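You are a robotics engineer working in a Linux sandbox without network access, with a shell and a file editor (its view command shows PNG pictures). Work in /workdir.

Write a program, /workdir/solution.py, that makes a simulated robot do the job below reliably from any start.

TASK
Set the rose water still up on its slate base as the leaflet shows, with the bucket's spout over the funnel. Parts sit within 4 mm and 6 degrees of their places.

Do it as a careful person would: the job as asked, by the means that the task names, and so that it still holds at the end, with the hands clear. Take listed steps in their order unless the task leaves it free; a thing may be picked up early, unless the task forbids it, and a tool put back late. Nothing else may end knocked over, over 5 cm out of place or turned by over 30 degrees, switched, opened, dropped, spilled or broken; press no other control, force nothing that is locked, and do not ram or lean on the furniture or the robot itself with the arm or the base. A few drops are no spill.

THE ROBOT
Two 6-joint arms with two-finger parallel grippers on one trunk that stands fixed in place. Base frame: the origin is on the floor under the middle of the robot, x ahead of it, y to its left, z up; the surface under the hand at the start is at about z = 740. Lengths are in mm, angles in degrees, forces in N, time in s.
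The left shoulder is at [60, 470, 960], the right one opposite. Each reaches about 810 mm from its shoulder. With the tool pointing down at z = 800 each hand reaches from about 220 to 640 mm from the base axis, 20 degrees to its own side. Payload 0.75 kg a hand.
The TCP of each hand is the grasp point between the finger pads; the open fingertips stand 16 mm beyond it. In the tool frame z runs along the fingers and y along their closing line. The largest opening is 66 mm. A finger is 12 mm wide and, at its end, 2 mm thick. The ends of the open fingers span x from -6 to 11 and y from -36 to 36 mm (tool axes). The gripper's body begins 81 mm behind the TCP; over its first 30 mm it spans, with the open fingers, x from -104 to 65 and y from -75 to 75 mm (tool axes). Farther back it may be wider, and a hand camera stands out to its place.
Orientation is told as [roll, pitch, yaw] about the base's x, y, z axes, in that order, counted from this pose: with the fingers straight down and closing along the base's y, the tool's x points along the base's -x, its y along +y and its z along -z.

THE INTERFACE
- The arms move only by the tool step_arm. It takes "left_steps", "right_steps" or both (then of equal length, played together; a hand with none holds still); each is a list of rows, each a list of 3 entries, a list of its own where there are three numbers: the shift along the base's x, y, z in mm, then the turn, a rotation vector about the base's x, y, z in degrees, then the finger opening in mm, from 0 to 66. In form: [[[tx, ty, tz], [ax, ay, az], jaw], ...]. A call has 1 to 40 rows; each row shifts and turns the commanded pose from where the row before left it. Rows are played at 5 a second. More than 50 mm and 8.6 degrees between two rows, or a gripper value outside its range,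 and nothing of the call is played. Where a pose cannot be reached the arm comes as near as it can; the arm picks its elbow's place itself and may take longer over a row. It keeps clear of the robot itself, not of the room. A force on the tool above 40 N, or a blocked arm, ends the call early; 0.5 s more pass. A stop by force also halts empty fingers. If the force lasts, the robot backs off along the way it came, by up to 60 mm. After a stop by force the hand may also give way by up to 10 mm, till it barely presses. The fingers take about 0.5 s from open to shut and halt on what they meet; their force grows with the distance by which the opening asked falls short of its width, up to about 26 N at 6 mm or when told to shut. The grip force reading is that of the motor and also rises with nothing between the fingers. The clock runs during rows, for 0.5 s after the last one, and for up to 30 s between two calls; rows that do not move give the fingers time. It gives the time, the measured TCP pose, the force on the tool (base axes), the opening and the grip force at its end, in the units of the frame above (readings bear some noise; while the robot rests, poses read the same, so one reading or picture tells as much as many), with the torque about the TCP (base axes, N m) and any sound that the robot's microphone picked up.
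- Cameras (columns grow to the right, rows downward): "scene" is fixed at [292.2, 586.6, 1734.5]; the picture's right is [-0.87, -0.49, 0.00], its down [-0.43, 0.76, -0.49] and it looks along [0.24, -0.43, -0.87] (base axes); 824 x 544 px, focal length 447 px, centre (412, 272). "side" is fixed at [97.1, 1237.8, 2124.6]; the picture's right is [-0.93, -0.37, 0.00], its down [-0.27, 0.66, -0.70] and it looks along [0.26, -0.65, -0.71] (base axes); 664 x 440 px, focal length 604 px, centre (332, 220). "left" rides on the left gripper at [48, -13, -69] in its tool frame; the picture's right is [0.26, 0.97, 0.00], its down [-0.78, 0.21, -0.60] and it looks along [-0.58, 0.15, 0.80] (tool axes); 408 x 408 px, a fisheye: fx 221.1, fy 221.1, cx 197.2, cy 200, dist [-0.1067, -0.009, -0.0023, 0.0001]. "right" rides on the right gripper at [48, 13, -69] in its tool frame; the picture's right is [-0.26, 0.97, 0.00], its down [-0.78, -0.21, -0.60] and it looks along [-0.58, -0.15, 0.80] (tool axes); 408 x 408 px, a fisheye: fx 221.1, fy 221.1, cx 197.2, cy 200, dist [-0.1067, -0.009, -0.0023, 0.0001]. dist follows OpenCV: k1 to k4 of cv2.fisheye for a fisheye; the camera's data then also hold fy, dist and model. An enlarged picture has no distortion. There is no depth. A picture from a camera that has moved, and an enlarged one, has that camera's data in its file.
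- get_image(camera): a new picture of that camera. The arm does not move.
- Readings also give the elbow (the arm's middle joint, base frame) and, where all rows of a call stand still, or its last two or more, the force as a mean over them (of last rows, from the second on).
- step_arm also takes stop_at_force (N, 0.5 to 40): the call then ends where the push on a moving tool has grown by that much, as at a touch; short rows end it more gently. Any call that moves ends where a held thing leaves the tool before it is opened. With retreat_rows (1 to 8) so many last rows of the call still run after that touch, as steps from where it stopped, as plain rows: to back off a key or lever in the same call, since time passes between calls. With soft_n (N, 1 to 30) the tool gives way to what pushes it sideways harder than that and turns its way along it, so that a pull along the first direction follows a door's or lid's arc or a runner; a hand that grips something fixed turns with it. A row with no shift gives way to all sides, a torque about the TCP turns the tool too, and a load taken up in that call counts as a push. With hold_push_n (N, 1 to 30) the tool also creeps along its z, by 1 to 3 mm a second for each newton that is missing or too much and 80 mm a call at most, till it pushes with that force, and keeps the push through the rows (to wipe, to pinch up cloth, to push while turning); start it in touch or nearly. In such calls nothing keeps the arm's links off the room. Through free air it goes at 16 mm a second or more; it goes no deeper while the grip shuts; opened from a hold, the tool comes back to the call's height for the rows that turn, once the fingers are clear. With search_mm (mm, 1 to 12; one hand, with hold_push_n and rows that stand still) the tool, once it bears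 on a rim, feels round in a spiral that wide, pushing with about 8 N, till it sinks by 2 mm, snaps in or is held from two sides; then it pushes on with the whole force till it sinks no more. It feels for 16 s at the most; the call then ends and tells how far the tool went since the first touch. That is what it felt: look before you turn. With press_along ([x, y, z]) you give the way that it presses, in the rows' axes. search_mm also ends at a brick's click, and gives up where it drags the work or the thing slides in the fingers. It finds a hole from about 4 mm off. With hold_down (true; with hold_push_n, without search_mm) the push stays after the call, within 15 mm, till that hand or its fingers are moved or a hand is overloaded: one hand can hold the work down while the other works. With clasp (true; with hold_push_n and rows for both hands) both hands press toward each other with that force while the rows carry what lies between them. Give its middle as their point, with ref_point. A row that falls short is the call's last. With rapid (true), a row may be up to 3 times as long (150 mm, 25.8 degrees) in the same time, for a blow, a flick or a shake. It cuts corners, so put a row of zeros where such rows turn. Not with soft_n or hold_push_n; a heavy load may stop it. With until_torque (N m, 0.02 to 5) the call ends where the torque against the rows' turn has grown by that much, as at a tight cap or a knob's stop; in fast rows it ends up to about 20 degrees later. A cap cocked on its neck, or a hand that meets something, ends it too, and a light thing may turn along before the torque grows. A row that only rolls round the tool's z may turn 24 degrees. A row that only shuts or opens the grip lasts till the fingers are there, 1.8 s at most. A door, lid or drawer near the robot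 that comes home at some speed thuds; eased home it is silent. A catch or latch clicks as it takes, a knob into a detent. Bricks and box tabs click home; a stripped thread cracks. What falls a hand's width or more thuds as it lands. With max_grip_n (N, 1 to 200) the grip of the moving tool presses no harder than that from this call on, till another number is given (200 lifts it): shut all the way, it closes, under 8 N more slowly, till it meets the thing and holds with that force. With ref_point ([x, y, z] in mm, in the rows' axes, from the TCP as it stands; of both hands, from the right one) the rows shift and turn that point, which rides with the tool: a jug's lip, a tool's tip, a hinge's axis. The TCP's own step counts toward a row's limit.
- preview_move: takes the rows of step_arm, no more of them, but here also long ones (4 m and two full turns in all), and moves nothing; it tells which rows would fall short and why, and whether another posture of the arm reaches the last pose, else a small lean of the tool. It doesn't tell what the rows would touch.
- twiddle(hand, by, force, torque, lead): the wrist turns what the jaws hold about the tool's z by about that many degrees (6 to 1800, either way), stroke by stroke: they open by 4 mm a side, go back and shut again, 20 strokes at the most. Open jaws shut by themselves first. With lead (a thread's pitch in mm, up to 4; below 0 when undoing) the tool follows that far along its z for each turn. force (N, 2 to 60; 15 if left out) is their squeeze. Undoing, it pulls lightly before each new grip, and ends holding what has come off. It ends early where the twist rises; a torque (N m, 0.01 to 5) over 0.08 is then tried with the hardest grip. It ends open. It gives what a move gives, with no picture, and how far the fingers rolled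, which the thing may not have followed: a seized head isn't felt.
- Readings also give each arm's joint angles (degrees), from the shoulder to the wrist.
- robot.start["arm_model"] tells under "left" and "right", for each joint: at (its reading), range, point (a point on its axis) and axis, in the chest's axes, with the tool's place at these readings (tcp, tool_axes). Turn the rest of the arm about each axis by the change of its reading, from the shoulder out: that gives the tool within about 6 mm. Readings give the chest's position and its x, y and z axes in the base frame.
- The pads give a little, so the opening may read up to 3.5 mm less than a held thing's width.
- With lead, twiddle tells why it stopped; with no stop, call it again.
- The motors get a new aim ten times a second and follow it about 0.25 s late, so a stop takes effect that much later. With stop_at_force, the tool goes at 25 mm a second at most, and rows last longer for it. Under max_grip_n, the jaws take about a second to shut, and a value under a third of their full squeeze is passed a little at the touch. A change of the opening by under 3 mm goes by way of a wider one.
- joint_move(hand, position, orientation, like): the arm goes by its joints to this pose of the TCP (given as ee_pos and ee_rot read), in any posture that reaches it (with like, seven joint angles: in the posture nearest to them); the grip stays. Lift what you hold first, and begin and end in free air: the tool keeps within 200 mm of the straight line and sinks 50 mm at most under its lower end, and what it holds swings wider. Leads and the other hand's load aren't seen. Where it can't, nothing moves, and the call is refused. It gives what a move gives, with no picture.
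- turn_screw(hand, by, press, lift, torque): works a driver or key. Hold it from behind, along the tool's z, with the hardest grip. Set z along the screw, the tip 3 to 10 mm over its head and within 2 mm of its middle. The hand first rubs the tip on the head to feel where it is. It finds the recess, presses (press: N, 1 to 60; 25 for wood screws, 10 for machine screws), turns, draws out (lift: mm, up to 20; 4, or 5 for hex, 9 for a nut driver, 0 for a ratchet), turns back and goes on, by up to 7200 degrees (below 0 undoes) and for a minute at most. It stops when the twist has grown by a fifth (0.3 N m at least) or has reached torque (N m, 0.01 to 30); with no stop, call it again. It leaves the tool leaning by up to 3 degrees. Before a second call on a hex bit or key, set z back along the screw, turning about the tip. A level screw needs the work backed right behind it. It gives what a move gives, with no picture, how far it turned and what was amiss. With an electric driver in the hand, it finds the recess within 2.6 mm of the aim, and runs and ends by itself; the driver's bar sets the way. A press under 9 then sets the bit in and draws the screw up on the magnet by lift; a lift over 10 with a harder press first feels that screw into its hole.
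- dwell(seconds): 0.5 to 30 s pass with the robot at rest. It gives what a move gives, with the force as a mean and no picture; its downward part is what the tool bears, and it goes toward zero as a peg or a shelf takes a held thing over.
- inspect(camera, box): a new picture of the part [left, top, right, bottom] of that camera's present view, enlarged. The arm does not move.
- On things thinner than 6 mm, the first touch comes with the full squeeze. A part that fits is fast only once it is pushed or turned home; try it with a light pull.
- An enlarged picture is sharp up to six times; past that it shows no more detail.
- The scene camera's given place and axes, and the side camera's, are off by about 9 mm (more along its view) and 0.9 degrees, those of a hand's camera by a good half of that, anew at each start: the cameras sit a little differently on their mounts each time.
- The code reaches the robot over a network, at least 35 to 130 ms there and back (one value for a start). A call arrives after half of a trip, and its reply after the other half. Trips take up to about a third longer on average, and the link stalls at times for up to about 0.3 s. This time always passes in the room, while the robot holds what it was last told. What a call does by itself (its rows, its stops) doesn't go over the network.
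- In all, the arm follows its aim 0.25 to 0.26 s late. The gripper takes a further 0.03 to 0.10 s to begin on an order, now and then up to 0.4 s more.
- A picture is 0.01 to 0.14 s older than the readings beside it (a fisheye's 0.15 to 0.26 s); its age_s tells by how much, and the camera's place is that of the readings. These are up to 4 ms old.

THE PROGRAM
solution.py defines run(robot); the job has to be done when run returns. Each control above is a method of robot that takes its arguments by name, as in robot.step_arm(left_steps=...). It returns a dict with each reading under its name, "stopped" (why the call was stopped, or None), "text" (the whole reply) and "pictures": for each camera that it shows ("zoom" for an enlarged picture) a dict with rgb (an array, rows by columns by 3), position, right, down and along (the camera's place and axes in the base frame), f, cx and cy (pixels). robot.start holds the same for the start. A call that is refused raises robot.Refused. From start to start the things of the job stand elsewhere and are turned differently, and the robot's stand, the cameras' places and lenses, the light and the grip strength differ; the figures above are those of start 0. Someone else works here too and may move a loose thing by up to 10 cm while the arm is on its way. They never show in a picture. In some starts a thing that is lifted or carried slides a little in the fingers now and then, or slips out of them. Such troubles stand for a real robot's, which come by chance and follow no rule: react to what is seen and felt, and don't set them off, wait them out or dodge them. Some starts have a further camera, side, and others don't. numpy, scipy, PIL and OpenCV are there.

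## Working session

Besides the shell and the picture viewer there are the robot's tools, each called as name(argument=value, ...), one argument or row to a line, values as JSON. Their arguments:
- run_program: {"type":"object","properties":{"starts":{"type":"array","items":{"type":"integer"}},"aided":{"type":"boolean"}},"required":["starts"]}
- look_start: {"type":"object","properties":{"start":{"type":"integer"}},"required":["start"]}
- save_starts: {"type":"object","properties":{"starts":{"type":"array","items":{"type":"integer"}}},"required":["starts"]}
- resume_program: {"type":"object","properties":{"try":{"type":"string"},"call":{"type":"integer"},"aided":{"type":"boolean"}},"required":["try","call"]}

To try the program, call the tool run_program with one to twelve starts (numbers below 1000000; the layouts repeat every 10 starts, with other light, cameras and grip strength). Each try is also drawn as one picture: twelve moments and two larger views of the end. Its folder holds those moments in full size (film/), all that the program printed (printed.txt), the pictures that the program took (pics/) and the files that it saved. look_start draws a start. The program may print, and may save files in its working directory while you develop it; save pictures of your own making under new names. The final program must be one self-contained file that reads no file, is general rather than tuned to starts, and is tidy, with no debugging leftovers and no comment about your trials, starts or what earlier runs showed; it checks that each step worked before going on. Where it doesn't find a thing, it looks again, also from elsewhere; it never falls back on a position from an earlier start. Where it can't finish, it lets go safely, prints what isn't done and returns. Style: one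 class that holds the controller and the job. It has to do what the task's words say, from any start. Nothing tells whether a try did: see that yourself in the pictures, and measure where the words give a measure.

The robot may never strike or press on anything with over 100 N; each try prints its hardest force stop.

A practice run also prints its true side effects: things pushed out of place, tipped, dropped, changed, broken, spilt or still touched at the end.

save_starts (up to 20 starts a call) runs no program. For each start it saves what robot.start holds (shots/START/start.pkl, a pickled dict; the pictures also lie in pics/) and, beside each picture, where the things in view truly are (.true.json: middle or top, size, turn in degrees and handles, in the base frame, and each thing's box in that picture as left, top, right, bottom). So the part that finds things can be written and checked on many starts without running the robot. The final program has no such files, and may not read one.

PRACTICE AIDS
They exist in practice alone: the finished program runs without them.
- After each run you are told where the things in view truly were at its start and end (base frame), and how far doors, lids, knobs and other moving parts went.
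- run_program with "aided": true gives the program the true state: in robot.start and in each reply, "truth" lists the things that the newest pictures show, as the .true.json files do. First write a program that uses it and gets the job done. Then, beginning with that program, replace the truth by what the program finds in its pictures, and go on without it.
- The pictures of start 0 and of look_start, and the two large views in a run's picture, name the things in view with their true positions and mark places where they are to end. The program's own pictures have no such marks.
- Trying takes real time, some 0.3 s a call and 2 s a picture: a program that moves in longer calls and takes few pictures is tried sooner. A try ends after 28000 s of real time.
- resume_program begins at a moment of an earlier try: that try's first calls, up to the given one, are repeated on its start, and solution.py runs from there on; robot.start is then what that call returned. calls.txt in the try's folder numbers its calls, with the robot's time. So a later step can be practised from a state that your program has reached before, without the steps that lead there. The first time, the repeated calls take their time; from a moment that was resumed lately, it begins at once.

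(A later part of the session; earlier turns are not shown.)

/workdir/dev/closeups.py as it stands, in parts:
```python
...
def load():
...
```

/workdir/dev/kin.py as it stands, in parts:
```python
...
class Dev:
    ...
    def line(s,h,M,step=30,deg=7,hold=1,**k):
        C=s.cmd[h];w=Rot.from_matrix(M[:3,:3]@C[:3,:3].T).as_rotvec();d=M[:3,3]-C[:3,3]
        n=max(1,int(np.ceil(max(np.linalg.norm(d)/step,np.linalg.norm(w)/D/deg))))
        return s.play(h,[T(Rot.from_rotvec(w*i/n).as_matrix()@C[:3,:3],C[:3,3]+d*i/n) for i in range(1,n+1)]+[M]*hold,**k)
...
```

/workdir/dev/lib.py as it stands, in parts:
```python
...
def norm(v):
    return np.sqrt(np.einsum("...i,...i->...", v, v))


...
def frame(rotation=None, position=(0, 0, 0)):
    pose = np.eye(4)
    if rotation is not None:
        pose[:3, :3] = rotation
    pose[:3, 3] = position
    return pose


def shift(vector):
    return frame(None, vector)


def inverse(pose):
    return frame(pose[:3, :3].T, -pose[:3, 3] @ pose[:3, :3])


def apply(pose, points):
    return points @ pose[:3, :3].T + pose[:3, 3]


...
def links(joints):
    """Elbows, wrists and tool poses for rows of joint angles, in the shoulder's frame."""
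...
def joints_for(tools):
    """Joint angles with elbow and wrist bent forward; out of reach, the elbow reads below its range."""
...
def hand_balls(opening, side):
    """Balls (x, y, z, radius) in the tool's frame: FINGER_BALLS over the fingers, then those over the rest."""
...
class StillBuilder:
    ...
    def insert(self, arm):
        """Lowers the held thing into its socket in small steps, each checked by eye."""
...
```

```bash
cd /workdir; cat src/g_job.py
```

```text
# ------------------------------------------------------------------------- job

WHOLE_TABLE = [((570, 0), (310, 620))]
TILES = [((x, y), (135, 225)) for x in (395, 660) for y in (-445, 0, 445)]
TRIES = 9


class Trouble(Exception):
    """A step did not work."""


class StillBuilder:
    """Holds the robot's controls and builds the still with them."""

    def __init__(self, robot):
        self.robot, self.scene = robot, Scene(robot.start)
        self.planner = Planner(self.scene)
        self.rests = {arm: self.planner.rest_posture(arm) for arm in self.scene.arms}
        self.places = grid_of(range(300, 780, 40), range(-640, 641, 40), TABLE + 25)
        self.unseen = np.ones(len(self.places))

    def call(self, control, **arguments):
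        """Uses one of the robot's controls; a refusal is a trouble like any other."""
        try:
            return control(**arguments)
        except self.robot.Refused as refusal:
            raise Trouble(f"a call was refused: {refusal}") from refusal

    # -- moving

    def take_readings(self, reply):
        for arm in self.scene.arms:
            arm.read(reply)

    def anchor(self, arm):
        """Gives the motors a known aim, where the arm now is."""
        aim = arm.aim_for(arm.joints)
        pose, s = arm.shoulder @ links(aim[None])[2][0], arm.side
        with suppress(Trouble):
            self.take_readings(self.call(
                self.robot.joint_move, hand=arm.name, position=pose[:3, 3].tolist(),
                orientation=Rotation.from_matrix(pose[:3, :3] @ DOWN).as_euler("xyz", degrees=True).tolist(),
                like=np.insert(aim / DEG * [-s, 1, 1, -s, 1, -s], 2, 0).tolist()))
            arm.aim, arm.adrift = aim, False

    def play(self, arm, aims, jaws):
        """Sends the motors through the aims, one to a row."""
        poses, rows = links(np.vstack([arm.aim, aims]))[2], []
        for a, b, jaw in zip(poses, poses[1:], jaws):
            twist = twist_between(a, b, a[:3, 3])
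            parts = int(max(norm(twist[:3]) / 48, norm(twist[3:]) / (8.4 * DEG))) + 1
            rows += [[(twist[:3] / parts).tolist(), (twist[3:] / parts / DEG).tolist(), float(jaw)]] * parts
        arm.aim, arm.jaw = aims[-1], jaws[-1]
        for first in range(0, len(rows), 40):
            try:
                reply = self.call(self.robot.step_arm, **{arm.name + "_steps": rows[first:first + 40]})
                self.take_readings(reply)
                if reply["stopped"]:
                    raise Trouble(f"the {arm.name} arm {reply['stopped']}")
            except Trouble:
                arm.aim, arm.adrift = arm.aim_for(arm.joints), True
                raise

    def follow(self, arm, legs, pace, free):
        """Moves along legs, each a run of postures, easing in and out; in `free` air it learns from the miss."""
        aims = []
        for leg in legs:
            steps = np.diff(links(leg)[2][:, :3, 3], axis=0)
            rows = 1.57 * len(steps) * max(norm(steps).max() / pace, norm(np.diff(leg, axis=0)).max() / (9 * DEG))
            way = np.clip((leg[-1] - leg[len(leg) // 2]) / (.07 * DEG), -1, 1)
            for place in (1 - np.cos(np.linspace(0, np.pi, int(rows) + 4)[1:])) / 2 * len(steps):
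                joints = np.array([np.interp(place, range(len(leg)), angles) for angles in leg.T])
                aims.append(arm.aim_for(joints, way))
        self.play(arm, aims + aims[-1:] * 2, [arm.jaw] * (len(aims) + 2))
        sent, reached = links(np.array([legs[-1][-1], arm.joints]))[2]
        miss = twist_between(sent, reached, sent[:3, 3])
        if norm(miss[:3]) > 18 or norm(miss[3:]) > 4 * DEG:
            arm.adrift = True
        elif free:
            lesson = .35 * np.clip(legs[-1][-1] - arm.joints, -DEG, DEG)
            arm.bias = np.clip(arm.bias + lesson, -2 * DEG, 2 * DEG)

    def reach(self, arm, pose, pace=14, free=True):
        """Takes the hand straight to a pose near by."""
        start = arm.tool.pose
        twist = twist_between(start, pose, start[:3, 3])
        leg = arm.solve(np.array([nudge(start, share * twist, start[:3, 3]) for share in np.linspace(0, 1, 7)]))
        if not in_range(leg[1:], -4 * DEG).all() or np.abs(np.diff(leg, axis=0)).max() > 25 * DEG:
            raise Trouble(f"a place is beyond the {arm.name} arm's reach")
        self.follow(arm, [leg], pace, free)

    def travel(self, arm, joints, opening=None):
        """Takes the arm to a posture by a way that is clear."""
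        if arm.adrift:
            self.anchor(arm)
        if opening not in (None, arm.jaw):
            if any(self.planner.room(arm, arm.joints[None], gap)[0] < 4 for gap in (opening, (arm.jaw + opening) // 2)):
                self.park(arm)
            arm.jaw = opening
        for berth, tipping in ((14, 35), (10, 70), (4, 180), (1, 180)):
            path = self.planner.route(arm, joints, round(arm.grip.width if arm.held else arm.jaw), berth, tipping * DEG)
            if path is not None:
                break
        else:
            raise Trouble(f"no clear way was found for the {arm.name} arm")
        self.follow(arm, [np.linspace(a, b, 7) for a, b in zip(path, path[1:])], 32 if arm.held else 44, True)
        if arm.adrift and np.abs(joints - arm.joints).max() < 10 * DEG:
            self.anchor(arm)
            self.follow(arm, [np.linspace(arm.joints, joints, 7)], 14, True)
        if arm.adrift:
            raise Trouble(f"the {arm.name} arm did not get where it was sent")

    def park(self, arm):
        if np.abs(self.rests[arm] - arm.joints).max() > 8 * DEG:
            self.travel(arm, self.rests[arm])

    def work_jaws(self, arm, openings):
        self.play(arm, [arm.aim] * len(openings), openings)

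    # -- looking

    def photograph(self, name, box, patch=None):
        reply = self.call(self.robot.inspect, camera=name, box=box)
        return Picture(reply["pictures"]["zoom"], self.scene.cameras[name], patch)

    def look(self, name, things, points, slack=2.0, bar=GOOD_FIT):
        """Looks at the points with a camera, and there for each of the things; gives what `track` tells."""
        scene, box = self.scene, None
        if len(points):
            doubt = scene.doubt(things[0], scene.cameras[name], points.mean(0))
            box = scene.window(name, points, 6 + 2 * slack + 2 * doubt)
        if box is None:
            return [None] * len(things)
        picture = self.photograph(name, box)
        slacks = [slack] + [slack if thing.kind.on and not thing.seated else .4 for thing in things[1:]]
        return [scene.track(picture, thing, own, bar) for thing, own in zip(things, slacks)]

    def look_at(self, name, thing, others=(), slack=2.0, bar=GOOD_FIT):
        """Whether a camera sees the thing about where it is believed; it also takes in the others."""
        return self.look(name, [thing, *others], self.scene.in_sight(name, thing), slack, bar)[0]

    def look_at_seat(self, name, thing, slack=1.0):
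        """Looks at a thing and at its sockets together; tells which of them were seen."""
        scene, supports = self.scene, self.scene.supports(thing)
        spots = [scene.in_sight(name, one) for one in [thing, *supports]]
        if name in scene.fixed and len(spots[0]) < .15 * len(thing.kind.skin):
            return [None] * len(spots)
        spots[1:] = [points[norm(points - socket) < 75] for points, socket in zip(spots[1:], scene.sockets(thing))]
        others = [one for one in scene.known([thing, *supports]) if one.seated or one.name == "slate"]
        return self.look(name, [thing, *supports, *others], np.vstack(spots), slack)[:len(spots)]

    def calibrate_fingers(self, arm, opening):
        """Looks at the hand's own fingertips at an opening."""
        if abs(arm.opening - opening) > 3:
            self.work_jaws(arm, [opening] * 4)
        tips = finger_shape(round(arm.opening)).point
        box = self.scene.window(arm.name, apply(arm.tool.pose, tips[tips[:, 2] > -20]), 9)
        return self.scene.find_fingers(self.photograph(arm.name, box), arm)

    # -- finding

    def scout(self, name, patches, things, bar, levels=(0, 0, 1, 2)):
        """Searches patches of the table, each a middle and two half sizes, for things not yet known."""
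        scene, pictures = self.scene, []
        for patch in patches:
            (x, y), (deep, wide) = patch
            marks = [grid_of(np.linspace(x - deep, x + deep, 7), np.linspace(y - wide, y + wide, 7), z)
                     for z in (TABLE, TABLE + 90)]
            box = scene.window(name, np.vstack(marks), 40)
            pictures += [self.photograph(name, box, patch)] if box else []
        for picture in pictures:
            for thing in scene.known():
                if np.all(np.abs(thing.centre[:2] - picture.patch[0]) < np.add(picture.patch[1], thing.shape.radius)):
                    scene.track(picture, thing)
        for level in levels:
            for thing in scene.discover(pictures, things, level, bar - .06):
                thing.known = not thing.kind.on or bool(self.look_at(name, thing, slack=3, bar=bar - .05))
        for picture in pictures if any(thing.kind.on for thing in things) else ():
            places = apply(inverse(picture.camera.pose), self.places)
            within = np.all(np.abs(self.places[:, :2] - picture.patch[0]) <= picture.patch[1], 1)
            self.unseen[within & picture.shows(places) & ~scene.screen_of(picture, None)(places)] *= .3
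        for thing in things:
            for hint in thing.hints if name in scene.fixed and not thing.known else ():
                self.unseen[np.argmin(norm(self.places - hint))] += 3
            thing.hints.clear()

    def scout_from_afar(self, things, patches, levels=(0, 0, 1, 2)):
        """Searches with the fixed cameras, the arms out of their way."""
        for name in self.scene.fixed:
            if not all(thing.known for thing in things):
                for arm in self.scene.arms:
                    self.park(arm)
                self.scout(name, patches, things, GOOD_FIND, levels)

    def align(self, name):
        """Learns anew where a fixed camera sits from all that is known, the furniture first."""
        camera = self.scene.cameras[name]
        for arm in self.scene.arms:
            self.park(arm)
        camera.loosen(MOUNTING)
        self.scene.misses[camera] = 0
        self.scout(name, WHOLE_TABLE + TILES[1::3], [], GOOD_FIND)

    def view(self, arm, points, distance, but=()):
        """Takes a hand to where its camera sees the points."""
        self.park(self.scene.other(arm))
        joints = self.planner.viewpoint(arm, points, distance, but)
        if joints is None:
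            raise Trouble(f"the {arm.name} hand has no view of a place")
        self.travel(arm, joints, OPEN)

    def look_closely(self, thing):
        """Whether the nearer hand's camera sees a thing from a new side; it also takes in its neighbours."""
        arm, seen = self.scene.arms[int(thing.centre[1] < 0)], None
        with suppress(Trouble):
            self.view(arm, apply(thing.pose, thing.kind.skin), 230, [thing])
            seen = self.look_at(arm.name, thing, self.neighbours(thing), slack=4)
        thing.known = seen is not False
        return seen

    def scout_by_hand(self, things, rounds):
        """Looks with the hands' cameras where the things are likeliest to be, till all are found."""
        near = np.maximum(1 - (cdist(self.places, self.places) / 150) ** 4, 0)
        for number in range(rounds):
            if all(thing.known for thing in things):
                return
            odds = self.unseen * np.where(self.scene.out_of_the_way(self.places), .03, 1)
            best = np.argmax(near @ odds)
            around = near[best] > .3
            points = self.places[around & (odds >= .4 * odds[around].max())]
            arm = self.scene.arms[int(points[:, 1].mean() < 0)]
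            with suppress(Trouble):
                self.view(arm, points, 360)
                bar = GOOD_FIND - .06 * (number >= rounds / 2)
                for group, half in (([thing for thing in things if not thing.kind.on], 330), (things, 135)):
                    if not all(thing.known for thing in group):
                        self.scout(arm.name, [(self.places[best, :2], (half, half))], group, bar)
            self.unseen[around] *= .6

    def survey(self):
        """Finds the furniture and the parts, and learns how the cameras and the arms' readings err."""
        scene, slate = self.scene, self.scene.things["slate"]
        self.scout_from_afar([thing for thing in scene.things.values() if not thing.kind.on], WHOLE_TABLE, (0, 0))
        self.scout_from_afar(scene.parts, TILES, (0, 0, 1))
        self.scout_from_afar(scene.parts, TILES, (1, 2))
        self.scout_by_hand([slate], 10)
        if not slate.known:
            raise Trouble("the slate was not found")
        for name in scene.fixed[1:]:
            self.align(name)
        for arm in reversed(scene.arms):
            for opening, aside in ((OPEN, 300), (24, 0), (OPEN, 0)):
                points = slate.centre + EY * aside * arm.side + grid_of((-130, 0, 130), (-130, 0, 130), 0)
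                with suppress(Trouble):
                    self.view(arm, points, 330, [slate])
                    self.calibrate_fingers(arm, opening)
                    self.look(arm.name, scene.known(), points, 3)
        self.scout_by_hand(list(scene.things.values()), 16)
        self.planner.floor = TABLE

    def search(self, thing, rounds):
        """Finds a thing again: in its seat or askew there, near where it was last believed, or anywhere."""
        scene, pose, last = self.scene, thing.pose, thing.centre
        self.unseen = .02 + np.exp(-.5 * (norm((self.places - last)[:, :2]) / 110) ** 2)
        for arm in scene.arms:
            self.park(arm)
        guesses = [(pose, spread(10, 12), None)] if thing.kind.on and last[2] > TABLE + 80 else []
        if thing.kind.on and all(one.seated or not one.kind.on for one in scene.supports(thing)):
            seat, support = scene.seat(thing), scene.supports(thing)[0]
            guesses = [(seat, spread(1.5, 2), support), (shift(8 * EZ) @ seat, spread(8, 12), support)] + guesses
        for guess in guesses:
            thing.put(*guess)
            if any(self.look_at(name, thing, bar=GOOD_FIND) for name in scene.fixed):
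                if scene.is_home(thing) or self.look_closely(thing):
                    return
            thing.put(pose, spread(50, 30))
            thing.known = False
        self.scout_from_afar([thing], [(last[:2], (150, 190))] if thing.kind.on else WHOLE_TABLE)
        self.scout_by_hand([thing], min(rounds, 2))
        self.scout_from_afar([thing], TILES)
        self.scout_by_hand([thing], rounds)

    def review(self, wanted):
        """Looks whether the loose things still stand where they are believed, and finds those that do not."""
        scene, lost = self.scene, [wanted]
        for name in scene.fixed:
            if scene.misses[scene.cameras[name]] > .6:
                self.align(name)
        for side in (1, -1):
            loose = [thing for thing in scene.known() if not thing.seated and thing.kind.rough < .5
                     and side * thing.centre[1] > 0]
            points = [apply(thing.pose, thing.kind.skin) for thing in loose]
            for thing, seen in zip(loose, self.look("scene", loose, np.vstack(points)) if loose else ()):
                if seen is False and not any(self.look_at(name, thing, slack=4) for name in scene.fixed):
                    thing.known = False
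                    lost.insert(0, thing)
        for thing in lost:
            if not thing.known:
                self.search(thing, 14)
        for name in scene.fixed if wanted.known and wanted.kind.keyed else ():
            self.look_at(name, wanted)
        for _ in range(3):
            if wanted.known and wanted.kind.detail and not wanted.turn_seen:
                self.look_closely(wanted)

    # -- handling

    def neighbours(self, thing):
        return [other for other in self.scene.known([thing]) if other.kind.rough < 1
                and other.shape.distance(apply(inverse(other.pose), thing.centre[None]))[0] < 90]

    def pick(self, thing, arm, grip, tool):
        """Looks at the thing on the way in, pinches it and lifts it."""
        scene, planner, own, axis = self.scene, self.planner, inverse(thing.pose) @ tool, thing.pose[:3, 2]
        self.park(scene.other(arm))
        starts = arm.solve(np.array([grip.backed(tool, back) for back in (95, 70, BACK)]))
        usable = in_range(starts) & (planner.room(arm, starts, grip.opening) > 3) | [False, False, True]
        self.travel(arm, starts[np.argmax(usable)], grip.opening)
        for back in (32, 12):
            if not (self.look_at(arm.name, thing, self.neighbours(thing)) or self.look_at(arm.name, thing, slack=8)):
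                thing.known = False
                raise Trouble(f"the {thing.name} is not where it was")
            now = thing.pose @ own
            moved = norm(now[:3, 3] - tool[:3, 3]) > 25 or thing.pose[:3, 2] @ axis < .8
            if moved or np.isinf(planner.rate(arm, now[None], grip, thing, LIFT, 1.5)):
                raise Trouble(f"the {thing.name} needs another grip")
            self.reach(arm, grip.backed(now, back))
        for back, limits in ((12, (2.5, 1.8, 5)), (0, (2.2, 4, 2.2))):
            for _ in range(4):
                goal = grip.backed(thing.pose @ own, back)
                if np.all(np.abs(apply(inverse(goal), arm.tool.pose[:3, 3])) < limits):
                    break
                self.reach(arm, goal, 8, back > 0)
        self.work_jaws(arm, list(np.linspace(grip.opening, max(grip.width - 8, 0), 6)[1:]) + [0] * 3)
        thing.tried.append(tool)
        if not -5 < arm.opening - grip.width < 2.5:
            thing.loosen(spread(4, 6))
            raise Trouble(f"the fingers did not close squarely on the {thing.name}")
        arm.held, arm.grip, arm.origin, thing.seated = thing, grip, thing.pose, False
        in_socket = scene.offset(thing, scene.seat(thing))[0] < 15
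        scene.note_pinched(thing, arm)
        self.reach(arm, shift(EZ * (thing.kind.depth + HOVER if in_socket else LIFT)) @ arm.tool.pose, 10)
        self.find_in_hand(arm)

    def feel_grip(self, arm):
        """Makes sure that the thing is still between the fingers."""
        thing = arm.held
        if arm.opening < arm.grip.width - 6 and not self.look_at(arm.name, thing, slack=4):
            arm.held, thing.known = None, False
            thing.hand_to(None, spread(1, 1))
            raise Trouble(f"the {thing.name} left the fingers")

    def find_in_hand(self, arm):
        """Sees how the thing lies in the fingers; it may have slid, or swung about their closing line."""
        thing, tool = arm.held, arm.tool.pose
        self.feel_grip(arm)
        if self.look_at(arm.name, thing, slack=1.5):
            return
        pivot, pose, axes = apply(thing.pose, arm.grip.site[:3, 3]), thing.pose, both(tool[:3, :3])
        for angle in (0, 15, -15, 35, -35, 55, -55, 80, -80):
            swung = nudge(pose, np.r_[0, 0, 0, tool[:3, 1] * angle * DEG], pivot)
            thing.put(swung, axes @ spread((4, 1, 4), (2, 8, 2)) @ axes.T, arm.tool, arm.tool)
            if self.look_at(arm.name, thing, bar=GOOD_FIND - .05):
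                return
        thing.put(pose, axes @ spread((3, 1, 3), (2, 6, 2)) @ axes.T, arm.tool, arm.tool)
        if not any(self.look_at(name, thing, slack=3) for name in self.scene.fixed):
            raise Trouble(f"the {thing.name} was not seen in the hand")

    def let_go(self, arm):
        """Opens the fingers gently and draws the hand back along them."""
        thing, opening = arm.held, arm.grip.opening
        self.work_jaws(arm, list(np.linspace(max(arm.opening - 3, 0), opening, 5)) + [opening])
        arm.held = None
        thing.hand_to(None, spread(1.5, 2))
        poses = np.array([arm.grip.backed(arm.tool.pose, BACK + more) for more in (0, 15, 30)])
        room = np.minimum(self.planner.room(arm, arm.solve(poses), opening), 8)
        self.reach(arm, poses[np.argmax(np.where(in_range(arm.solve(poses)), room, -FAR))])

    def set_down(self, arm, pose):
        """Stands the held thing on a free spot."""
        thing, spin = arm.held, self.planner.choose_turn(arm, pose, HOVER)
        if spin is None:
            raise Trouble(f"the {thing.name} cannot be set down as it lies in the hand")
        self.travel(arm, arm.solve((shift(EZ * HOVER) @ pose @ spin @ inverse(thing.local))[None])[0])
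        for height in (6, 0, -.5, -1.5):
            if height > -1:
                self.find_in_hand(arm)
            self.reach(arm, shift(EZ * height) @ pose @ spin @ inverse(thing.local), 8, height > 0)
            if self.scene.offset(thing, pose)[1] < .8:
                break
        self.let_go(arm)
        thing.tried.clear()
        if not self.look_at(arm.name, thing, slack=3):
            thing.known = False

    def insert(self, arm):
        """Lowers the held thing into its socket in small steps, each checked by eye."""
        scene, thing = self.scene, arm.held
        depth = thing.kind.depth
        spin = self.planner.choose_turn(arm, scene.seat(thing), depth + HOVER)
        if spin is None:
            raise Trouble(f"the {thing.name} cannot be put in as it lies in the hand")

        def hand_at(height):
            return shift(EZ * height) @ scene.seat(thing) @ spin @ inverse(thing.local)

        self.travel(arm, arm.solve(hand_at(depth + HOVER)[None])[0])
        for support in scene.supports(thing):
            support.loosen(spread((.4, .4, .02), (.02, .02, .1)))
        wanted, height = depth + HOVER, np.inf
        for _ in range(24):
            self.feel_grip(arm)
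            seen = self.look_at_seat(arm.name, thing)
            if not seen[0] and wanted > depth:
                self.find_in_hand(arm)
            if wanted > depth and (wanted > depth + 10 or not all(seen)):
                views = [seen] + [self.look_at_seat(name, thing) for name in scene.fixed]
                if any(sights.count(False) > 1 and not any(sights) for sights in list(zip(*views))[1:]):
                    raise Trouble(f"the place for the {thing.name} is not where it was")
            before, (aside, height, lean) = height, scene.offset(thing, scene.seat(thing))
            inside = height < depth - 3 and aside < 3.5
            if lean > 20 * DEG:
                raise Trouble(f"the {thing.name} has turned in the fingers")
            if aside < 3.5 and height < (3.2 if wanted < -5 else 2.2):
                return self.let_go(arm)
            if wanted < depth and (height > before - 1 or not inside):
                wanted = wanted - 5 if height - wanted < 11 and aside < 2.5 + inside else depth + 5
            elif inside:
                wanted = max(height - 22, min(wanted, 2) - 4)
            else:
                wanted = depth + 5 if height > depth + 9 or aside > 1.8 else depth - 7
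            self.reach(arm, hand_at(wanted), 8, wanted > depth)
        raise Trouble(f"the {thing.name} does not go in")

    def check_seated(self, thing, cameras):
        """Whether the thing is seen to stand in its place."""
        scene = self.scene
        seen = [self.look_at_seat(name, thing, 2.5)[0] for name in cameras]
        if not any(seen):
            thing.known = False
        elif scene.is_home(thing):
            scene.note_seated(thing)
        return thing.seated

    def stow(self, arm):
        """Gets rid of the held thing gently: on a free spot, or else where it was taken from."""
        scene, thing = self.scene, arm.held
        aside, height, _ = scene.offset(thing, scene.seat(thing))
        if aside < 25 and height < thing.kind.depth + HOVER - 5:
            with suppress(Trouble):
                self.reach(arm, shift(EZ * (thing.kind.depth + HOVER - height)) @ arm.tool.pose, 8)
        for spot in [*self.planner.free_spots(thing), arm.origin]:
            if arm.held:
                with suppress(Trouble):
                    self.set_down(arm, spot)

    def recover(self):
        """Leaves both hands empty and clear after a step has gone wrong."""
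        for arm in self.scene.arms:
            with suppress(Trouble):
                if arm.held:
                    self.feel_grip(arm)
                    self.stow(arm)
            with suppress(Trouble):
                if arm.held:
                    self.let_go(arm)
                elif self.planner.room(arm, arm.joints[None], round(arm.opening))[0] < 3:
                    self.work_jaws(arm, [max(arm.jaw, min(OPEN, arm.opening + 14))] * 4)
                    self.reach(arm, arm.tool.pose @ shift(-EZ * BACK))

    def check_still(self):
        """Looks with the arms out of the way whether the slate and the parts on it are still in their places."""
        scene, slate = self.scene, self.scene.things["slate"]
        for arm in scene.arms:
            self.park(arm)
        for thing in [slate] + [part for part in scene.parts if part.seated]:
            if thing is slate or all(one.seated or one is slate for one in scene.supports(thing)):
                seen = [self.look_at(name, thing, slack=1.5) for name in scene.fixed]
                if False in seen and not any(seen):
                    self.look_closely(thing)
                if thing is slate and not thing.known:
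                    self.search(slate, 6)
                if thing is slate or thing.known and scene.is_home(thing):
                    continue
            thing.seated = False
            thing.hand_to(None, spread(1, 1))

    def install(self, thing):
        """Makes one move toward having a part in its place."""
        scene = self.scene
        self.review(thing)
        if not thing.known:
            raise Trouble(f"the {thing.name} was not found")
        if scene.offset(thing, scene.seat(thing))[0] < 4 and self.check_seated(thing, scene.fixed):
            return
        move = self.planner.next_move(thing)
        if move is None:
            thing.known = bool(self.look_closely(thing))
            raise Trouble(f"no grip takes the {thing.name} to its place")
        part, arm, grip, tool, stopover = move
        self.pick(part, arm, grip, tool)
        if stopover is None:
            self.insert(arm)
            self.check_seated(thing, [arm.name] + scene.fixed)
        else:
            self.set_down(arm, stopover)

    def assemble(self):
        """Takes the first part that is not in its place, again and again, till a last look finds none."""
        tries = Counter()
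        while todo := [part for part in self.scene.parts if not part.seated]:
            tries[todo[0]] += 1
            if tries[todo[0]] > TRIES:
                return
            try:
                self.install(todo[0])
                if todo[0].seated and len(todo) == 1:
                    self.check_still()
            except Trouble as trouble:
                print(trouble)
                self.recover()
                with suppress(Trouble):
                    self.check_still()

    def run(self):
        """Finds everything, then puts the parts together in the leaflet's order."""
        try:
            self.survey()
            self.assemble()
        except Trouble as trouble:
            print(trouble)
            self.recover()
        for arm in self.scene.arms:
            with suppress(Trouble):
                self.park(arm)
        missing = [part.name for part in self.scene.parts if not part.seated]
        print("Not in place: " + ", ".join(missing) if missing else "The still is set up.")
```

```bash
cd /workdir; ls runs | tail -22; ls runs/021_start108; cat dev/t_furn.py; python - <<'E'
import json,glob
names={}
for f in sorted(glob.glob('shots/*/pics/*.true.json')):
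    for t in json.load(open(f))['things']:
        if not any(k in t['name'] for k in ('slate', 'stand', 'pot', 'burner', 'wick holder', 'sieve', 'column', 'basket', 'dome', 'bottle', 'funnel', 'pillar', 'bucket', 'coil', 'pipe','board')):
            names[(int(f.split('/')[1])%10,t['name'])]=(t.get('centre'),t.get('size'))
for k,v in sorted(names.items()): print(k,v)
E
```

```text
018_start89
019_start90
019_start91
019_start92
019_start93
019_start94
019_start95
019_start96
019_start97
019_start98
019_start99
020_start97
021_start100
021_start101
021_start102
021_start103
021_start104
021_start105
021_start106
021_start107
021_start108
021_start109
calls.txt
ck_basket.pkl
ck_basket2.pkl
ck_bottle.pkl
ck_bottle2.pkl
ck_bucket.pkl
ck_bucket2.pkl
ck_burner.pkl
ck_coil.pkl
ck_coil2.pkl
ck_column.pkl
ck_dome.pkl
ck_funnel.pkl
ck_funnel2.pkl
ck_pillar.pkl
ck_pillar2.pkl
ck_pipe.pkl
ck_pot.pkl
ck_sieve.pkl
ck_stand.pkl
ck_wick.pkl
film.png
log.txt
ov
printed.txt
rec.pkl
solution.py
start.pkl
from replay import *
import time
for run in sys.argv[1:]:
    m,b,r=load(run,None,5); t0=time.time(); fur=[t for t in b.scene.things.values() if not t.kind.on]
    try: b.scout_from_afar(fur,m.WHOLE_TABLE,(0,0))
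    except Diverged as e: pass
    print(run[4:],' '.join('%s %s'%(t.name[:4],'%d,%d q%.2f'%(*t.centre[:2],t.quality) if t.known else 'NONE') for t in fur),'%.0fs'%(time.time()-t0),flush=True)
```

```bash
cd /workdir; cat src/a_geometry.py | sed -n 1,60p; grep -n "def \|^class " src/c_estimate.py; sed -n '/^class Arm/,$p' src/c_estimate.py
```

```text
"""Sets the rose water still up on its slate base.

The robot knows the shapes of the parts and finds them by their edges in its pictures. One filter holds
what it believes about cameras, arms and things. Part by part, in the leaflet's order, it plans a grip,
picks the part up, lowers it into its socket under the eye of its hand's camera, and checks that it sits.
Lengths are in mm and angles in radians. A pose is a 4 x 4 matrix; a twist is a shift and a rotation vector.
"""

from collections import Counter
from contextlib import contextmanager, suppress
from functools import cached_property, lru_cache
from itertools import islice

import cv2
import numpy as np
from scipy.linalg import block_diag
from scipy.sparse.csgraph import dijkstra
from scipy.spatial import ConvexHull
from scipy.spatial.distance import cdist
from scipy.spatial.transform import Rotation

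DEG = np.pi / 180
EX, EY, EZ = np.eye(3)


# ---------------------------------------------------------------- rigid motion

def norm(v):
    return np.sqrt(np.einsum("...i,...i->...", v, v))


def cross(a, b):
    return a[..., [1, 2, 0]] * b[..., [2, 0, 1]] - a[..., [2, 0, 1]] * b[..., [1, 2, 0]]


def unit(v):
    return v / (norm(v)[..., None] + 1e-12)


def skew(v):
    return np.array([[0, -v[2], v[1]], [v[2], 0, -v[0]], [-v[1], v[0], 0.0]])


def turn(vector):
    """Rotation matrix of a rotation vector."""
    return cv2.Rodrigues(np.asarray(vector, float))[0]


def turn_vector(matrix):
    return Rotation.from_matrix(matrix).as_rotvec()


def angle_between(a, b):
    return np.arctan2(norm(cross(a, b)), np.sum(a * b, axis=-1))


def swing(a, b):
    """The smallest rotation that takes direction a to direction b."""
    return turn(unit(cross(a, b)) * angle_between(a, b))

6:class Filter:
9:    def __init__(self):
12:    def enrol(self, member, covariance):
19:    def surprise(self, jacobian, miss, noise):
23:    def update(self, measure):
37:    def redefine(self, slot, rows, noise):
44:class Node:
47:    def __init__(self, belief, parent, local, covariance):
52:    def pose(self):
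55:    def absorb(self, error):
58:    def loosen(self, covariance):
61:    def inherited(self, pivot):
64:    def own(self, pivot):
68:    def jacobian(self, pivot):
75:class Thing(Node):
81:    def __init__(self, belief, kind):
88:    def centre(self):
91:    def covers(self, points):
96:    def put(self, pose, covariance, beside=None, parent=None):
105:    def hand_to(self, parent, covariance):
112:    def loosen(self, covariance):
127:def links(joints):
137:def joints_for(tools):
149:def in_range(joints, margin=0.0):
154:def finger_shape(opening):
163:def hand_balls(opening, side):
176:class Arm(Node):
184:    def __init__(self, belief, name, reply):
199:    def read_pose(self, reply):
203:    def read(self, reply):
217:    def terms(joints):
226:    def true_joints(self, joints):
229:    def true_links(self, joints):
233:    def solve(self, tools):
240:    def aim_for(self, joints, way=0):
250:    def absorb(self, error):
254:    def balls(self, joints, opening):
263:    def turns(self, pivot):
272:    def own(self, pivot):
276:def camera_pose(picture):
class Arm(Node):
    """One arm: what its motors read and were told, and where that truly puts its hand.

    It is `adrift` while the aim that its motors hold is not known.
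    """

    wander = spread(.6, .13)

    def __init__(self, belief, name, reply):
        self.name, self.side = name, 1 if name == "left" else -1
        self.shoulder = shift((60, 470 * self.side, 960))
        self.faults = np.zeros((3, 6))
        sizes = np.r_[1.2, 1.2, 1.2, 2.2, 2.2, 2.2, np.full(6, .4), 0, .7, .7, 0, .7, 0] * DEG
        super().__init__(belief, Node(belief, None, self.shoulder, spread(6, .5)), np.eye(4), np.diag(sizes ** 2))
        self.tool = Node(belief, self, np.eye(4), self.wander)
        picture = reply["pictures"][name]
        self.camera = Node(belief, self.tool, inverse(self.read_pose(reply)) @ camera_pose(picture), spread(4.5, .4))
        self.joints = self.aim = joints_for((inverse(self.shoulder) @ self.read_pose(reply))[None])[0]
        self.bias, self.adrift = np.zeros(6), True
        self.jaw = self.opening = OPEN
        self.held = self.grip = self.origin = None
        self.read(reply)

    def read_pose(self, reply):
        rotation = Rotation.from_euler("xyz", reply[self.name + "_ee_rot"], degrees=True).as_matrix()
        return frame(rotation @ DOWN, reply[self.name + "_ee_pos"])

    def read(self, reply):
        """Takes new readings. The small errors that no term explains change as the hand moves."""
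        before, now = links(self.joints[None])[2][0], inverse(self.shoulder) @ self.read_pose(reply)
        self.joints, self.opening = joints_for(now[None])[0], reply[self.name + "_grip_width"]
        if reply[self.name + "_joint angles"][5] < 0:
            self.joints[3:] = self.joints[3:] * [1, -1, 1] - np.pi * np.sign(self.joints[3:]) * [1, 0, 1]
        gone = twist_between(before, now, before[:3, 3])
        kept = np.exp(-norm(gone[:3]) / 300 - norm(gone[3:]) / (40 * DEG) - .015)
        self.absorb(np.zeros(18))
        slot, local = self.tool.slot, self.tool.local
        self.tool.local = frame(turn(kept * turn_vector(local[:3, :3])), kept * local[:3, 3])
        self.belief.redefine(slot, kept * np.eye(len(self.belief.covariance))[slot], (1 - kept ** 2) * self.wander)

    @staticmethod
    def terms(joints):
        """What each joint's error is made of: a constant, its angle, and the lever of the load on it."""
        elbow, wrist, tools = links(joints)
        out = np.c_[np.cos(joints[:, 0]), np.sin(joints[:, 0]), np.zeros(len(joints))]
        levers = np.zeros_like(joints)
        for joint, point in ((1, 0), (2, elbow), (4, wrist)):
            levers[:, joint] = np.sum((tools[:, :3, 3] - point) * out, 1) / 600
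        return np.stack([np.ones_like(joints), joints - MIDDLE, levers], 1)

    def true_joints(self, joints):
        return joints + np.sum(self.terms(joints) * self.faults, 1)

    def true_links(self, joints):
        base, (elbow, wrist, tools) = self.parent.pose, links(self.true_joints(joints))
        return apply(base, elbow), apply(base, wrist), base @ tools @ self.tool.local

    def solve(self, tools):
        """The readings at which the hand truly has these poses."""
        joints = goal = joints_for(inverse(self.parent.pose) @ tools @ inverse(self.tool.local))
        for _ in range(2):
            joints = goal - np.sum(self.terms(joints) * self.faults, 1)
        return joints

    def aim_for(self, joints, way=0):
        """The aim that holds the arm's weight at a posture, and overcomes each joint's friction in its `way`."""
        elbow, wrist, tool = (link[0] for link in links(joints[None]))
        out = np.array([np.cos(joints[0]), np.sin(joints[0]), 0])
        elbow, wrist, tool = elbow @ out, wrist @ out, tool[:3, 3] @ out
        loads = np.array([1, (.25 * elbow + .55 * wrist + .2 * tool) / 500, (.7 * wrist + .3 * tool - elbow) / 350,
                          1, (tool - wrist) / 200, 1])
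        friction = np.maximum(np.abs(loads) * [.33, .86, .48, .14, .12, .25], .12)
        return joints + self.bias + (way * friction - loads * [0, 1.55, .52, 0, .22, 0]) * DEG

    def absorb(self, error):
        self.faults = self.faults + error.reshape(3, 6)
        self.local = links(self.true_joints(self.joints[None]))[2][0]

    def balls(self, joints, opening):
        """Centres for each row of joints, and radii, of balls that cover fingers, hand and arm, in that order."""
        elbow, wrist, tools = self.true_links(joints)
        hand, shoulder = hand_balls(opening, self.side), self.parent.pose[:3, 3]
        fore = [wrist + share * (elbow - wrist) for share in np.linspace(.1, 1, 7)]
        upper = [elbow + share * (shoulder - elbow) for share in (.2, .4, .6, .8)]
        centres = hand[:, :3] @ tools[:, :3, :3].transpose(0, 2, 1) + tools[:, None, :3, 3]
        return np.concatenate([centres, np.stack(fore + upper, 1)], 1), np.r_[hand[:, 3], [46] * 4, [58] * 3, [66] * 4]

    def turns(self, pivot):
        """The twist about the pivot that each joint gives the hand."""
        base, joints = self.parent.pose, self.true_joints(self.joints[None])
        elbow, wrist, tool = (link[0] for link in links(joints))
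        across, along = turn(EZ * joints[0, 0]) @ EY, unit(wrist - elbow)
        axes = np.array([EZ, across, across, along, turn(along * joints[0, 3]) @ across, tool[:3, 2]]) @ base[:3, :3].T
        points = apply(base, np.array([0 * EZ, 0 * EZ, elbow, wrist, wrist, wrist]))
        return np.c_[cross(axes, pivot - points), axes].T

    def own(self, pivot):
        return (self.turns(pivot)[:, None] * self.terms(self.joints[None])[0]).reshape(6, -1)


def camera_pose(picture):
    axes = np.array([picture["right"], picture["down"], picture["along"]], float).T
    return frame(Rotation.from_matrix(axes).as_matrix(), picture["position"])
```

```bash
cd /workdir; ls shots; ls shots/8/pics shots/18/pics 2>/dev/null; cat dev/t_gap.py
```

```text
0
1
10
11
12
13
14
15
16
17
18
19
2
3
4
5
6
7
8
9
shots/18/pics:
000_left.json
000_left.png
000_left.true.json
000_right.json
000_right.png
000_right.true.json
000_scene.json
000_scene.png
000_scene.true.json
000_side.json
000_side.png
000_side.true.json

shots/8/pics:
000_left.json
000_left.png
000_left.true.json
000_right.json
000_right.png
000_right.true.json
000_scene.json
000_scene.png
000_scene.true.json
000_side.json
000_side.png
000_side.true.json
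from replay import *
run,ck,last,names=sys.argv[1],sys.argv[2],int(sys.argv[3]),sys.argv[4:]
m,b,r=load(run,ck,last); np.set_printoptions(precision=0,suppress=True,linewidth=200)
of=m.StillBuilder.follow
def follow(s,arm,legs,pace,free):
    J=np.vstack([np.array([np.interp(p,range(len(l)),a) for a in l.T]) for l in legs for p in np.linspace(0,len(l)-1,13)])
    C,R=arm.balls(J,round(arm.grip.width if arm.held else arm.jaw)); print('call',s.robot.n+1,'legs',len(legs),'pace',pace,'held',arm.held and arm.held.name)
    for n in names:
        t=s.scene.things[n]
        if t is arm.held: continue
        g=t.shape.distance(m.apply(m.inverse(t.pose),C.reshape(-1,3))).reshape(len(J),-1)-R
        print('  ',n,'arm',g.min(1),'ball',np.unravel_index(g.argmin(),g.shape)[1])
        if arm.held:
            T=arm.true_links(J)[2]; P=m.apply(arm.held.local,arm.held.shape.point[::5]); L=P@T[:,:3,:3].transpose(0,2,1)+T[:,None,:3,3]
            print('  ',n,'load',t.shape.distance(m.apply(m.inverse(t.pose),L.reshape(-1,3))).reshape(len(J),-1).min(1))
    if len(legs)>1 or pace>20: print('   nodes',[ (arm.true_links(l[-1:])[2][0,:3,3]).round().tolist() for l in legs],'\n',np.array([l[0] for l in legs]+[legs[-1][-1]])/m.DEG)
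    of(s,arm,legs,pace,free)
m.StillBuilder.follow=follow
try: b.assemble()
except Diverged as e: print('div',e)
```

```bash
cd /workdir; export OMP_NUM_THREADS=1 OPENBLAS_NUM_THREADS=1; cat > dev/t_env.py <<'E'
import sys,pickle,numpy as np
sys.path.insert(0,'/workdir/dev')
import lib as m
np.set_printoptions(precision=0,suppress=True,linewidth=200)
def recs(run):
    f=open(f'/workdir/runs/{run}/rec.pkl','rb')
    while True:
        try: yield pickle.load(f)
        except EOFError: return
for run in sys.argv[1:]:
    out={}; lamp=(1e9,)
    for n,name,k,rep in recs(run):
        if name not in('step_arm','joint_move'): continue
        for h,s in (('left',1),('right',-1)):
            R=m.Rotation.from_euler('xyz',rep[h+'_ee_rot'],degrees=True).as_matrix()
            sh=m.shift((60,470*s,960)); T=m.frame(R@m.DOWN,rep[h+'_ee_pos'])
            q=m.joints_for((m.inverse(sh)@T)[None]); e,w,_=m.links(q); e=m.apply(sh,e); w=m.apply(sh,w)
            hb=m.hand_balls(66,s); C=np.vstack([m.apply(T,hb[:,:3]),[w[0]+a*(e[0]-w[0]) for a in np.linspace(0,1,6)]]); r=np.r_[hb[:,3],[46]*6]
            y=s*C[:,1]+r; i=y.argmax()
            if y[i]>out.get(h,(0,))[0]: out[h]=(round(y[i]),C[i],n)
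            d=m.norm(C-[370,-670,1184])-r
            if d.min()<lamp[0]: lamp=(round(d.min()),n)
    print(run,out,lamp)
E
python dev/t_env.py $(cd runs; ls -d 021_* 019_*)
python - <<'E'
import cv2,numpy as np,glob
ims=[]
for s in range(10):
    f=[p for p in (f'/workdir/shots/{s}/pics/000_side.png',f'/workdir/shots/{s+10}/pics/000_side.png',f'/workdir/shots/{s}/pics/000_scene.png') if glob.glob(p)][0]
    im=cv2.resize(cv2.imread(f),(498,330)); cv2.putText(im,str(s),(5,25),0,.9,(0,0,255),2); ims.append(im)
ims+= [ims[0]*0]*2
cv2.imwrite('/workdir/view/a.png',np.vstack([np.hstack(ims[i:i+4]) for i in (0,4,8)]))
E
```

```text
019_start90 {'left': (604, array([  42.,  558., 1253.]), 308), 'right': (606, array([  41., -560., 1252.]), 57)} (130, 306)
019_start91 {'left': (677, array([535., 645., 920.]), 286), 'right': (651, array([ 442., -605.,  979.]), 523)} (93, 523)
019_start92 {'left': (604, array([  42.,  558., 1252.]), 48), 'right': (769, array([ 326., -723.,  960.]), 379)} (72, 378)
019_start93 {'left': (705, array([501., 659., 968.]), 181), 'right': (757, array([ 522., -711., 1048.]), 318)} (37, 318)
019_start94 {'left': (552, array([ 303.,  532., 1127.]), 35), 'right': (604, array([  42., -558., 1253.]), 4)} (220, 59)
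019_start95 {'left': (604, array([  42.,  558., 1252.]), 580), 'right': (710, array([ 404., -678., 1042.]), 342)} (47, 335)
019_start96 {'left': (604, array([  41.,  558., 1252.]), 616), 'right': (605, array([  42., -559., 1252.]), 139)} (200, 423)
019_start97 {'left': (773, array([ 357.,  753., 1141.]), 1), 'right': (729, array([ 368., -712., 1040.]), 439)} (-21, 439)
019_start98 {'left': (704, array([ 558.,  658., 1028.]), 268), 'right': (605, array([  41., -559., 1252.]), 433)} (184, 394)
019_start99 {'left': (604, array([  42.,  558., 1253.]), 33), 'right': (604, array([  41., -558., 1252.]), 215)} (300, 26)
021_start100 {'left': (605, array([  42.,  559., 1252.]), 340), 'right': (603, array([  42., -557., 1253.]), 116)} (135, 352)
021_start101 {'left': (687, array([549., 655., 900.]), 315), 'right': (605, array([  42., -559., 1252.]), 399)} (124, 481)
021_start102 {'left': (751, array([548., 705., 955.]), 211), 'right': (755, array([ 336., -709.,  945.]), 377)} (77, 376)
021_start103 {'left': (705, array([504., 659., 967.]), 190), 'right': (757, array([ 520., -711., 1048.]), 323)} (36, 323)
021_start104 {'left': (606, array([  42.,  560., 1252.]), 347), 'right': (764, array([ 571., -718.,  984.]), 343)} (90, 343)
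021_start105 {'left': (604, array([  42.,  558., 1253.]), 36), 'right': (710, array([ 407., -678., 1014.]), 357)} (45, 351)
021_start106 {'left': (605, array([  42.,  559., 1252.]), 286), 'right': (604, array([  41., -558., 1253.]), 60)} (195, 408)
021_start107 {'left': (773, array([ 356.,  753., 1067.]), 1), 'right': (605, array([  42., -559., 1252.]), 79)} (237, 362)
021_start108 {'left': (743, array([ 550.,  697., 1067.]), 268), 'right': (552, array([ 304., -532., 1125.]), 391)} (143, 378)
021_start109 {'left': (580, array([  -3.,  534., 1253.]), 35), 'right': (605, array([  41., -559., 1252.]), 195)} (114, 311)
```

View /workdir/view/a.png

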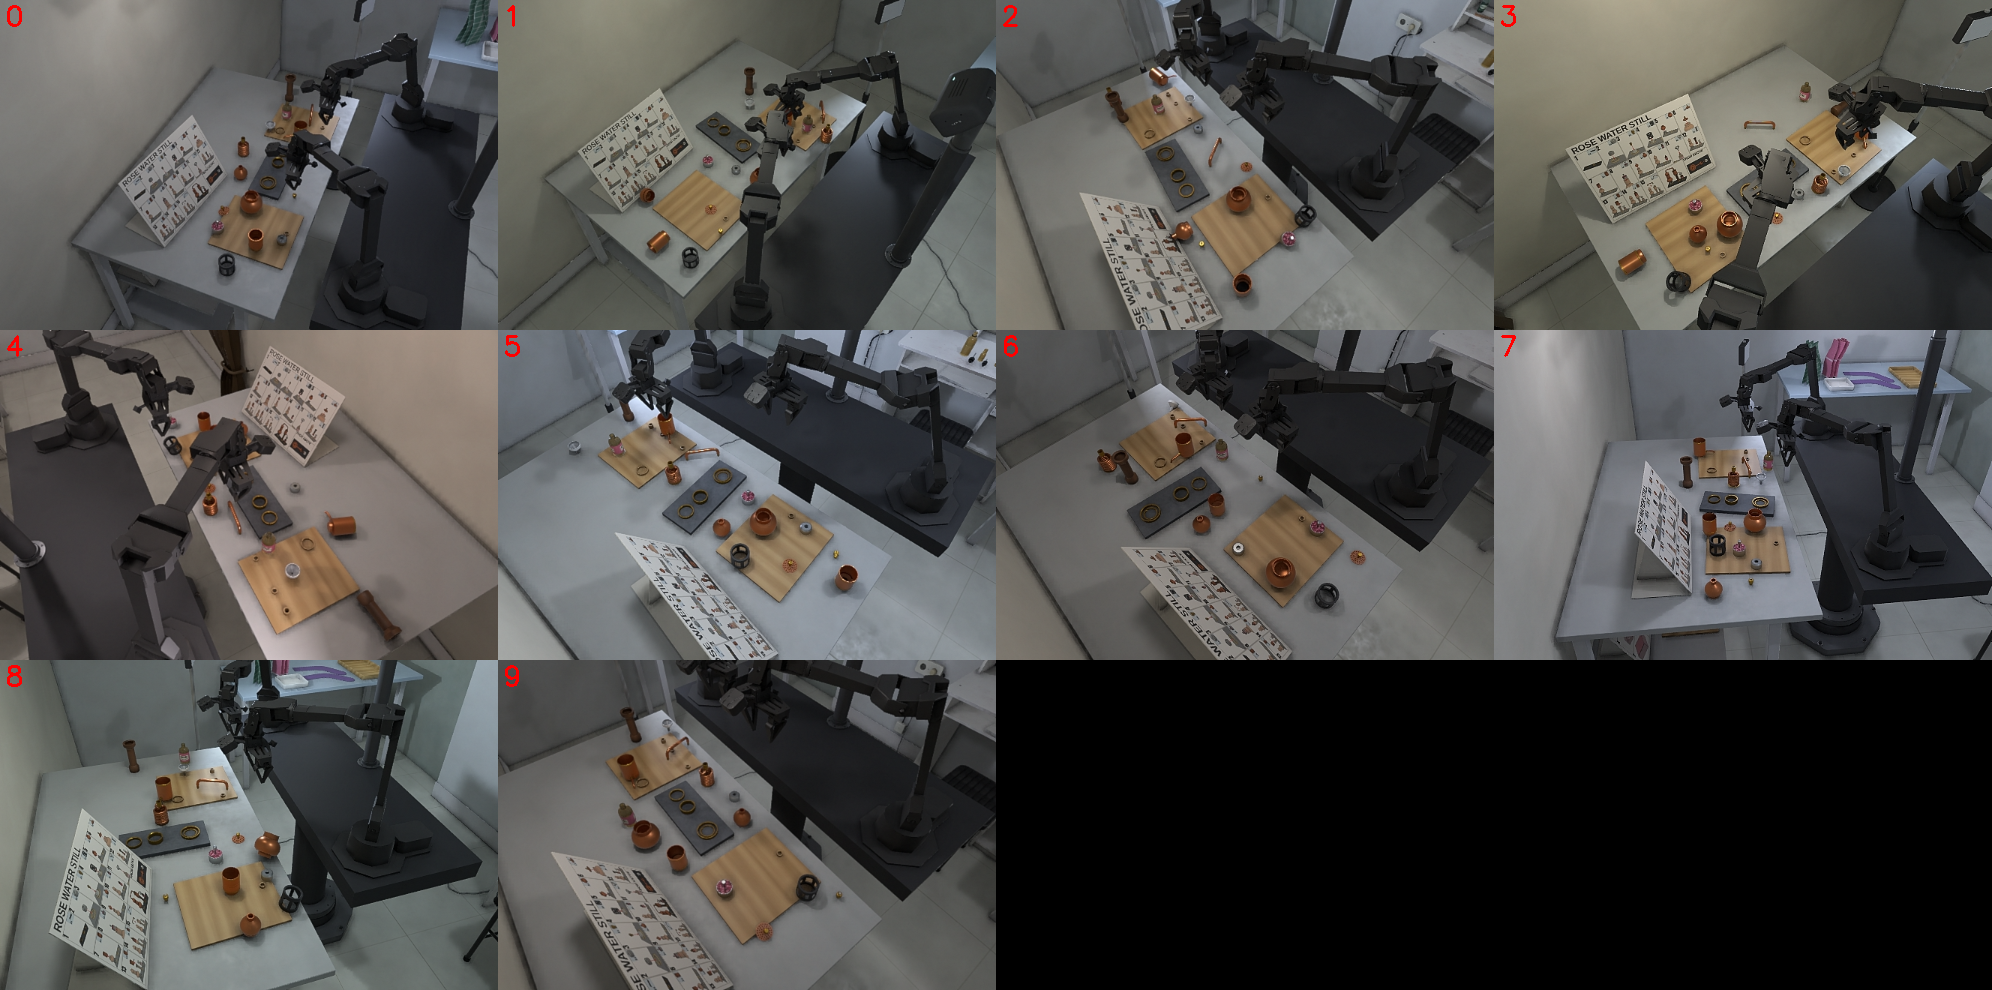

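```bash
cd /workdir; python - <<'E'
import cv2,numpy as np,glob,json
ims=[]
for s in range(10):
    f=f'/workdir/shots/{s}/pics/000_scene.png'; c=json.load(open(f[:-4]+'.json'))
    if s==0: print(c.keys())
    im=cv2.imread(f); im=np.clip((im/255.)**.7*255,0,255).astype(np.uint8)
    A=np.array([c['right'],c['down'],c['along']])
    def pr(p):
        q=A@(np.array(p)-c['position']); return (int(c['f']*q[0]/q[2]+c['cx']),int(c['f']*q[1]/q[2]+c['cy']))
    cv2.line(im,pr((370,-780,740)),pr((370,-780,1200)),(0,255,0),1)
    cv2.line(im,pr((200,-780,740)),pr((800,-780,740)),(0,255,0),1)
    cv2.line(im,pr((200,780,740)),pr((800,780,740)),(0,255,255),1)
    im=cv2.resize(im,(618,408)); cv2.putText(im,str(s),(5,25),0,.9,(0,0,255),2); ims.append(im)
ims+= [ims[0]*0]*2
cv2.imwrite('/workdir/view/a.png',np.vstack([np.hstack(ims[i:i+3]) for i in (0,3,6,9)]))
E
```

```text
dict_keys(['position', 'right', 'down', 'along', 'f', 'cx', 'cy', 'age_s'])
```

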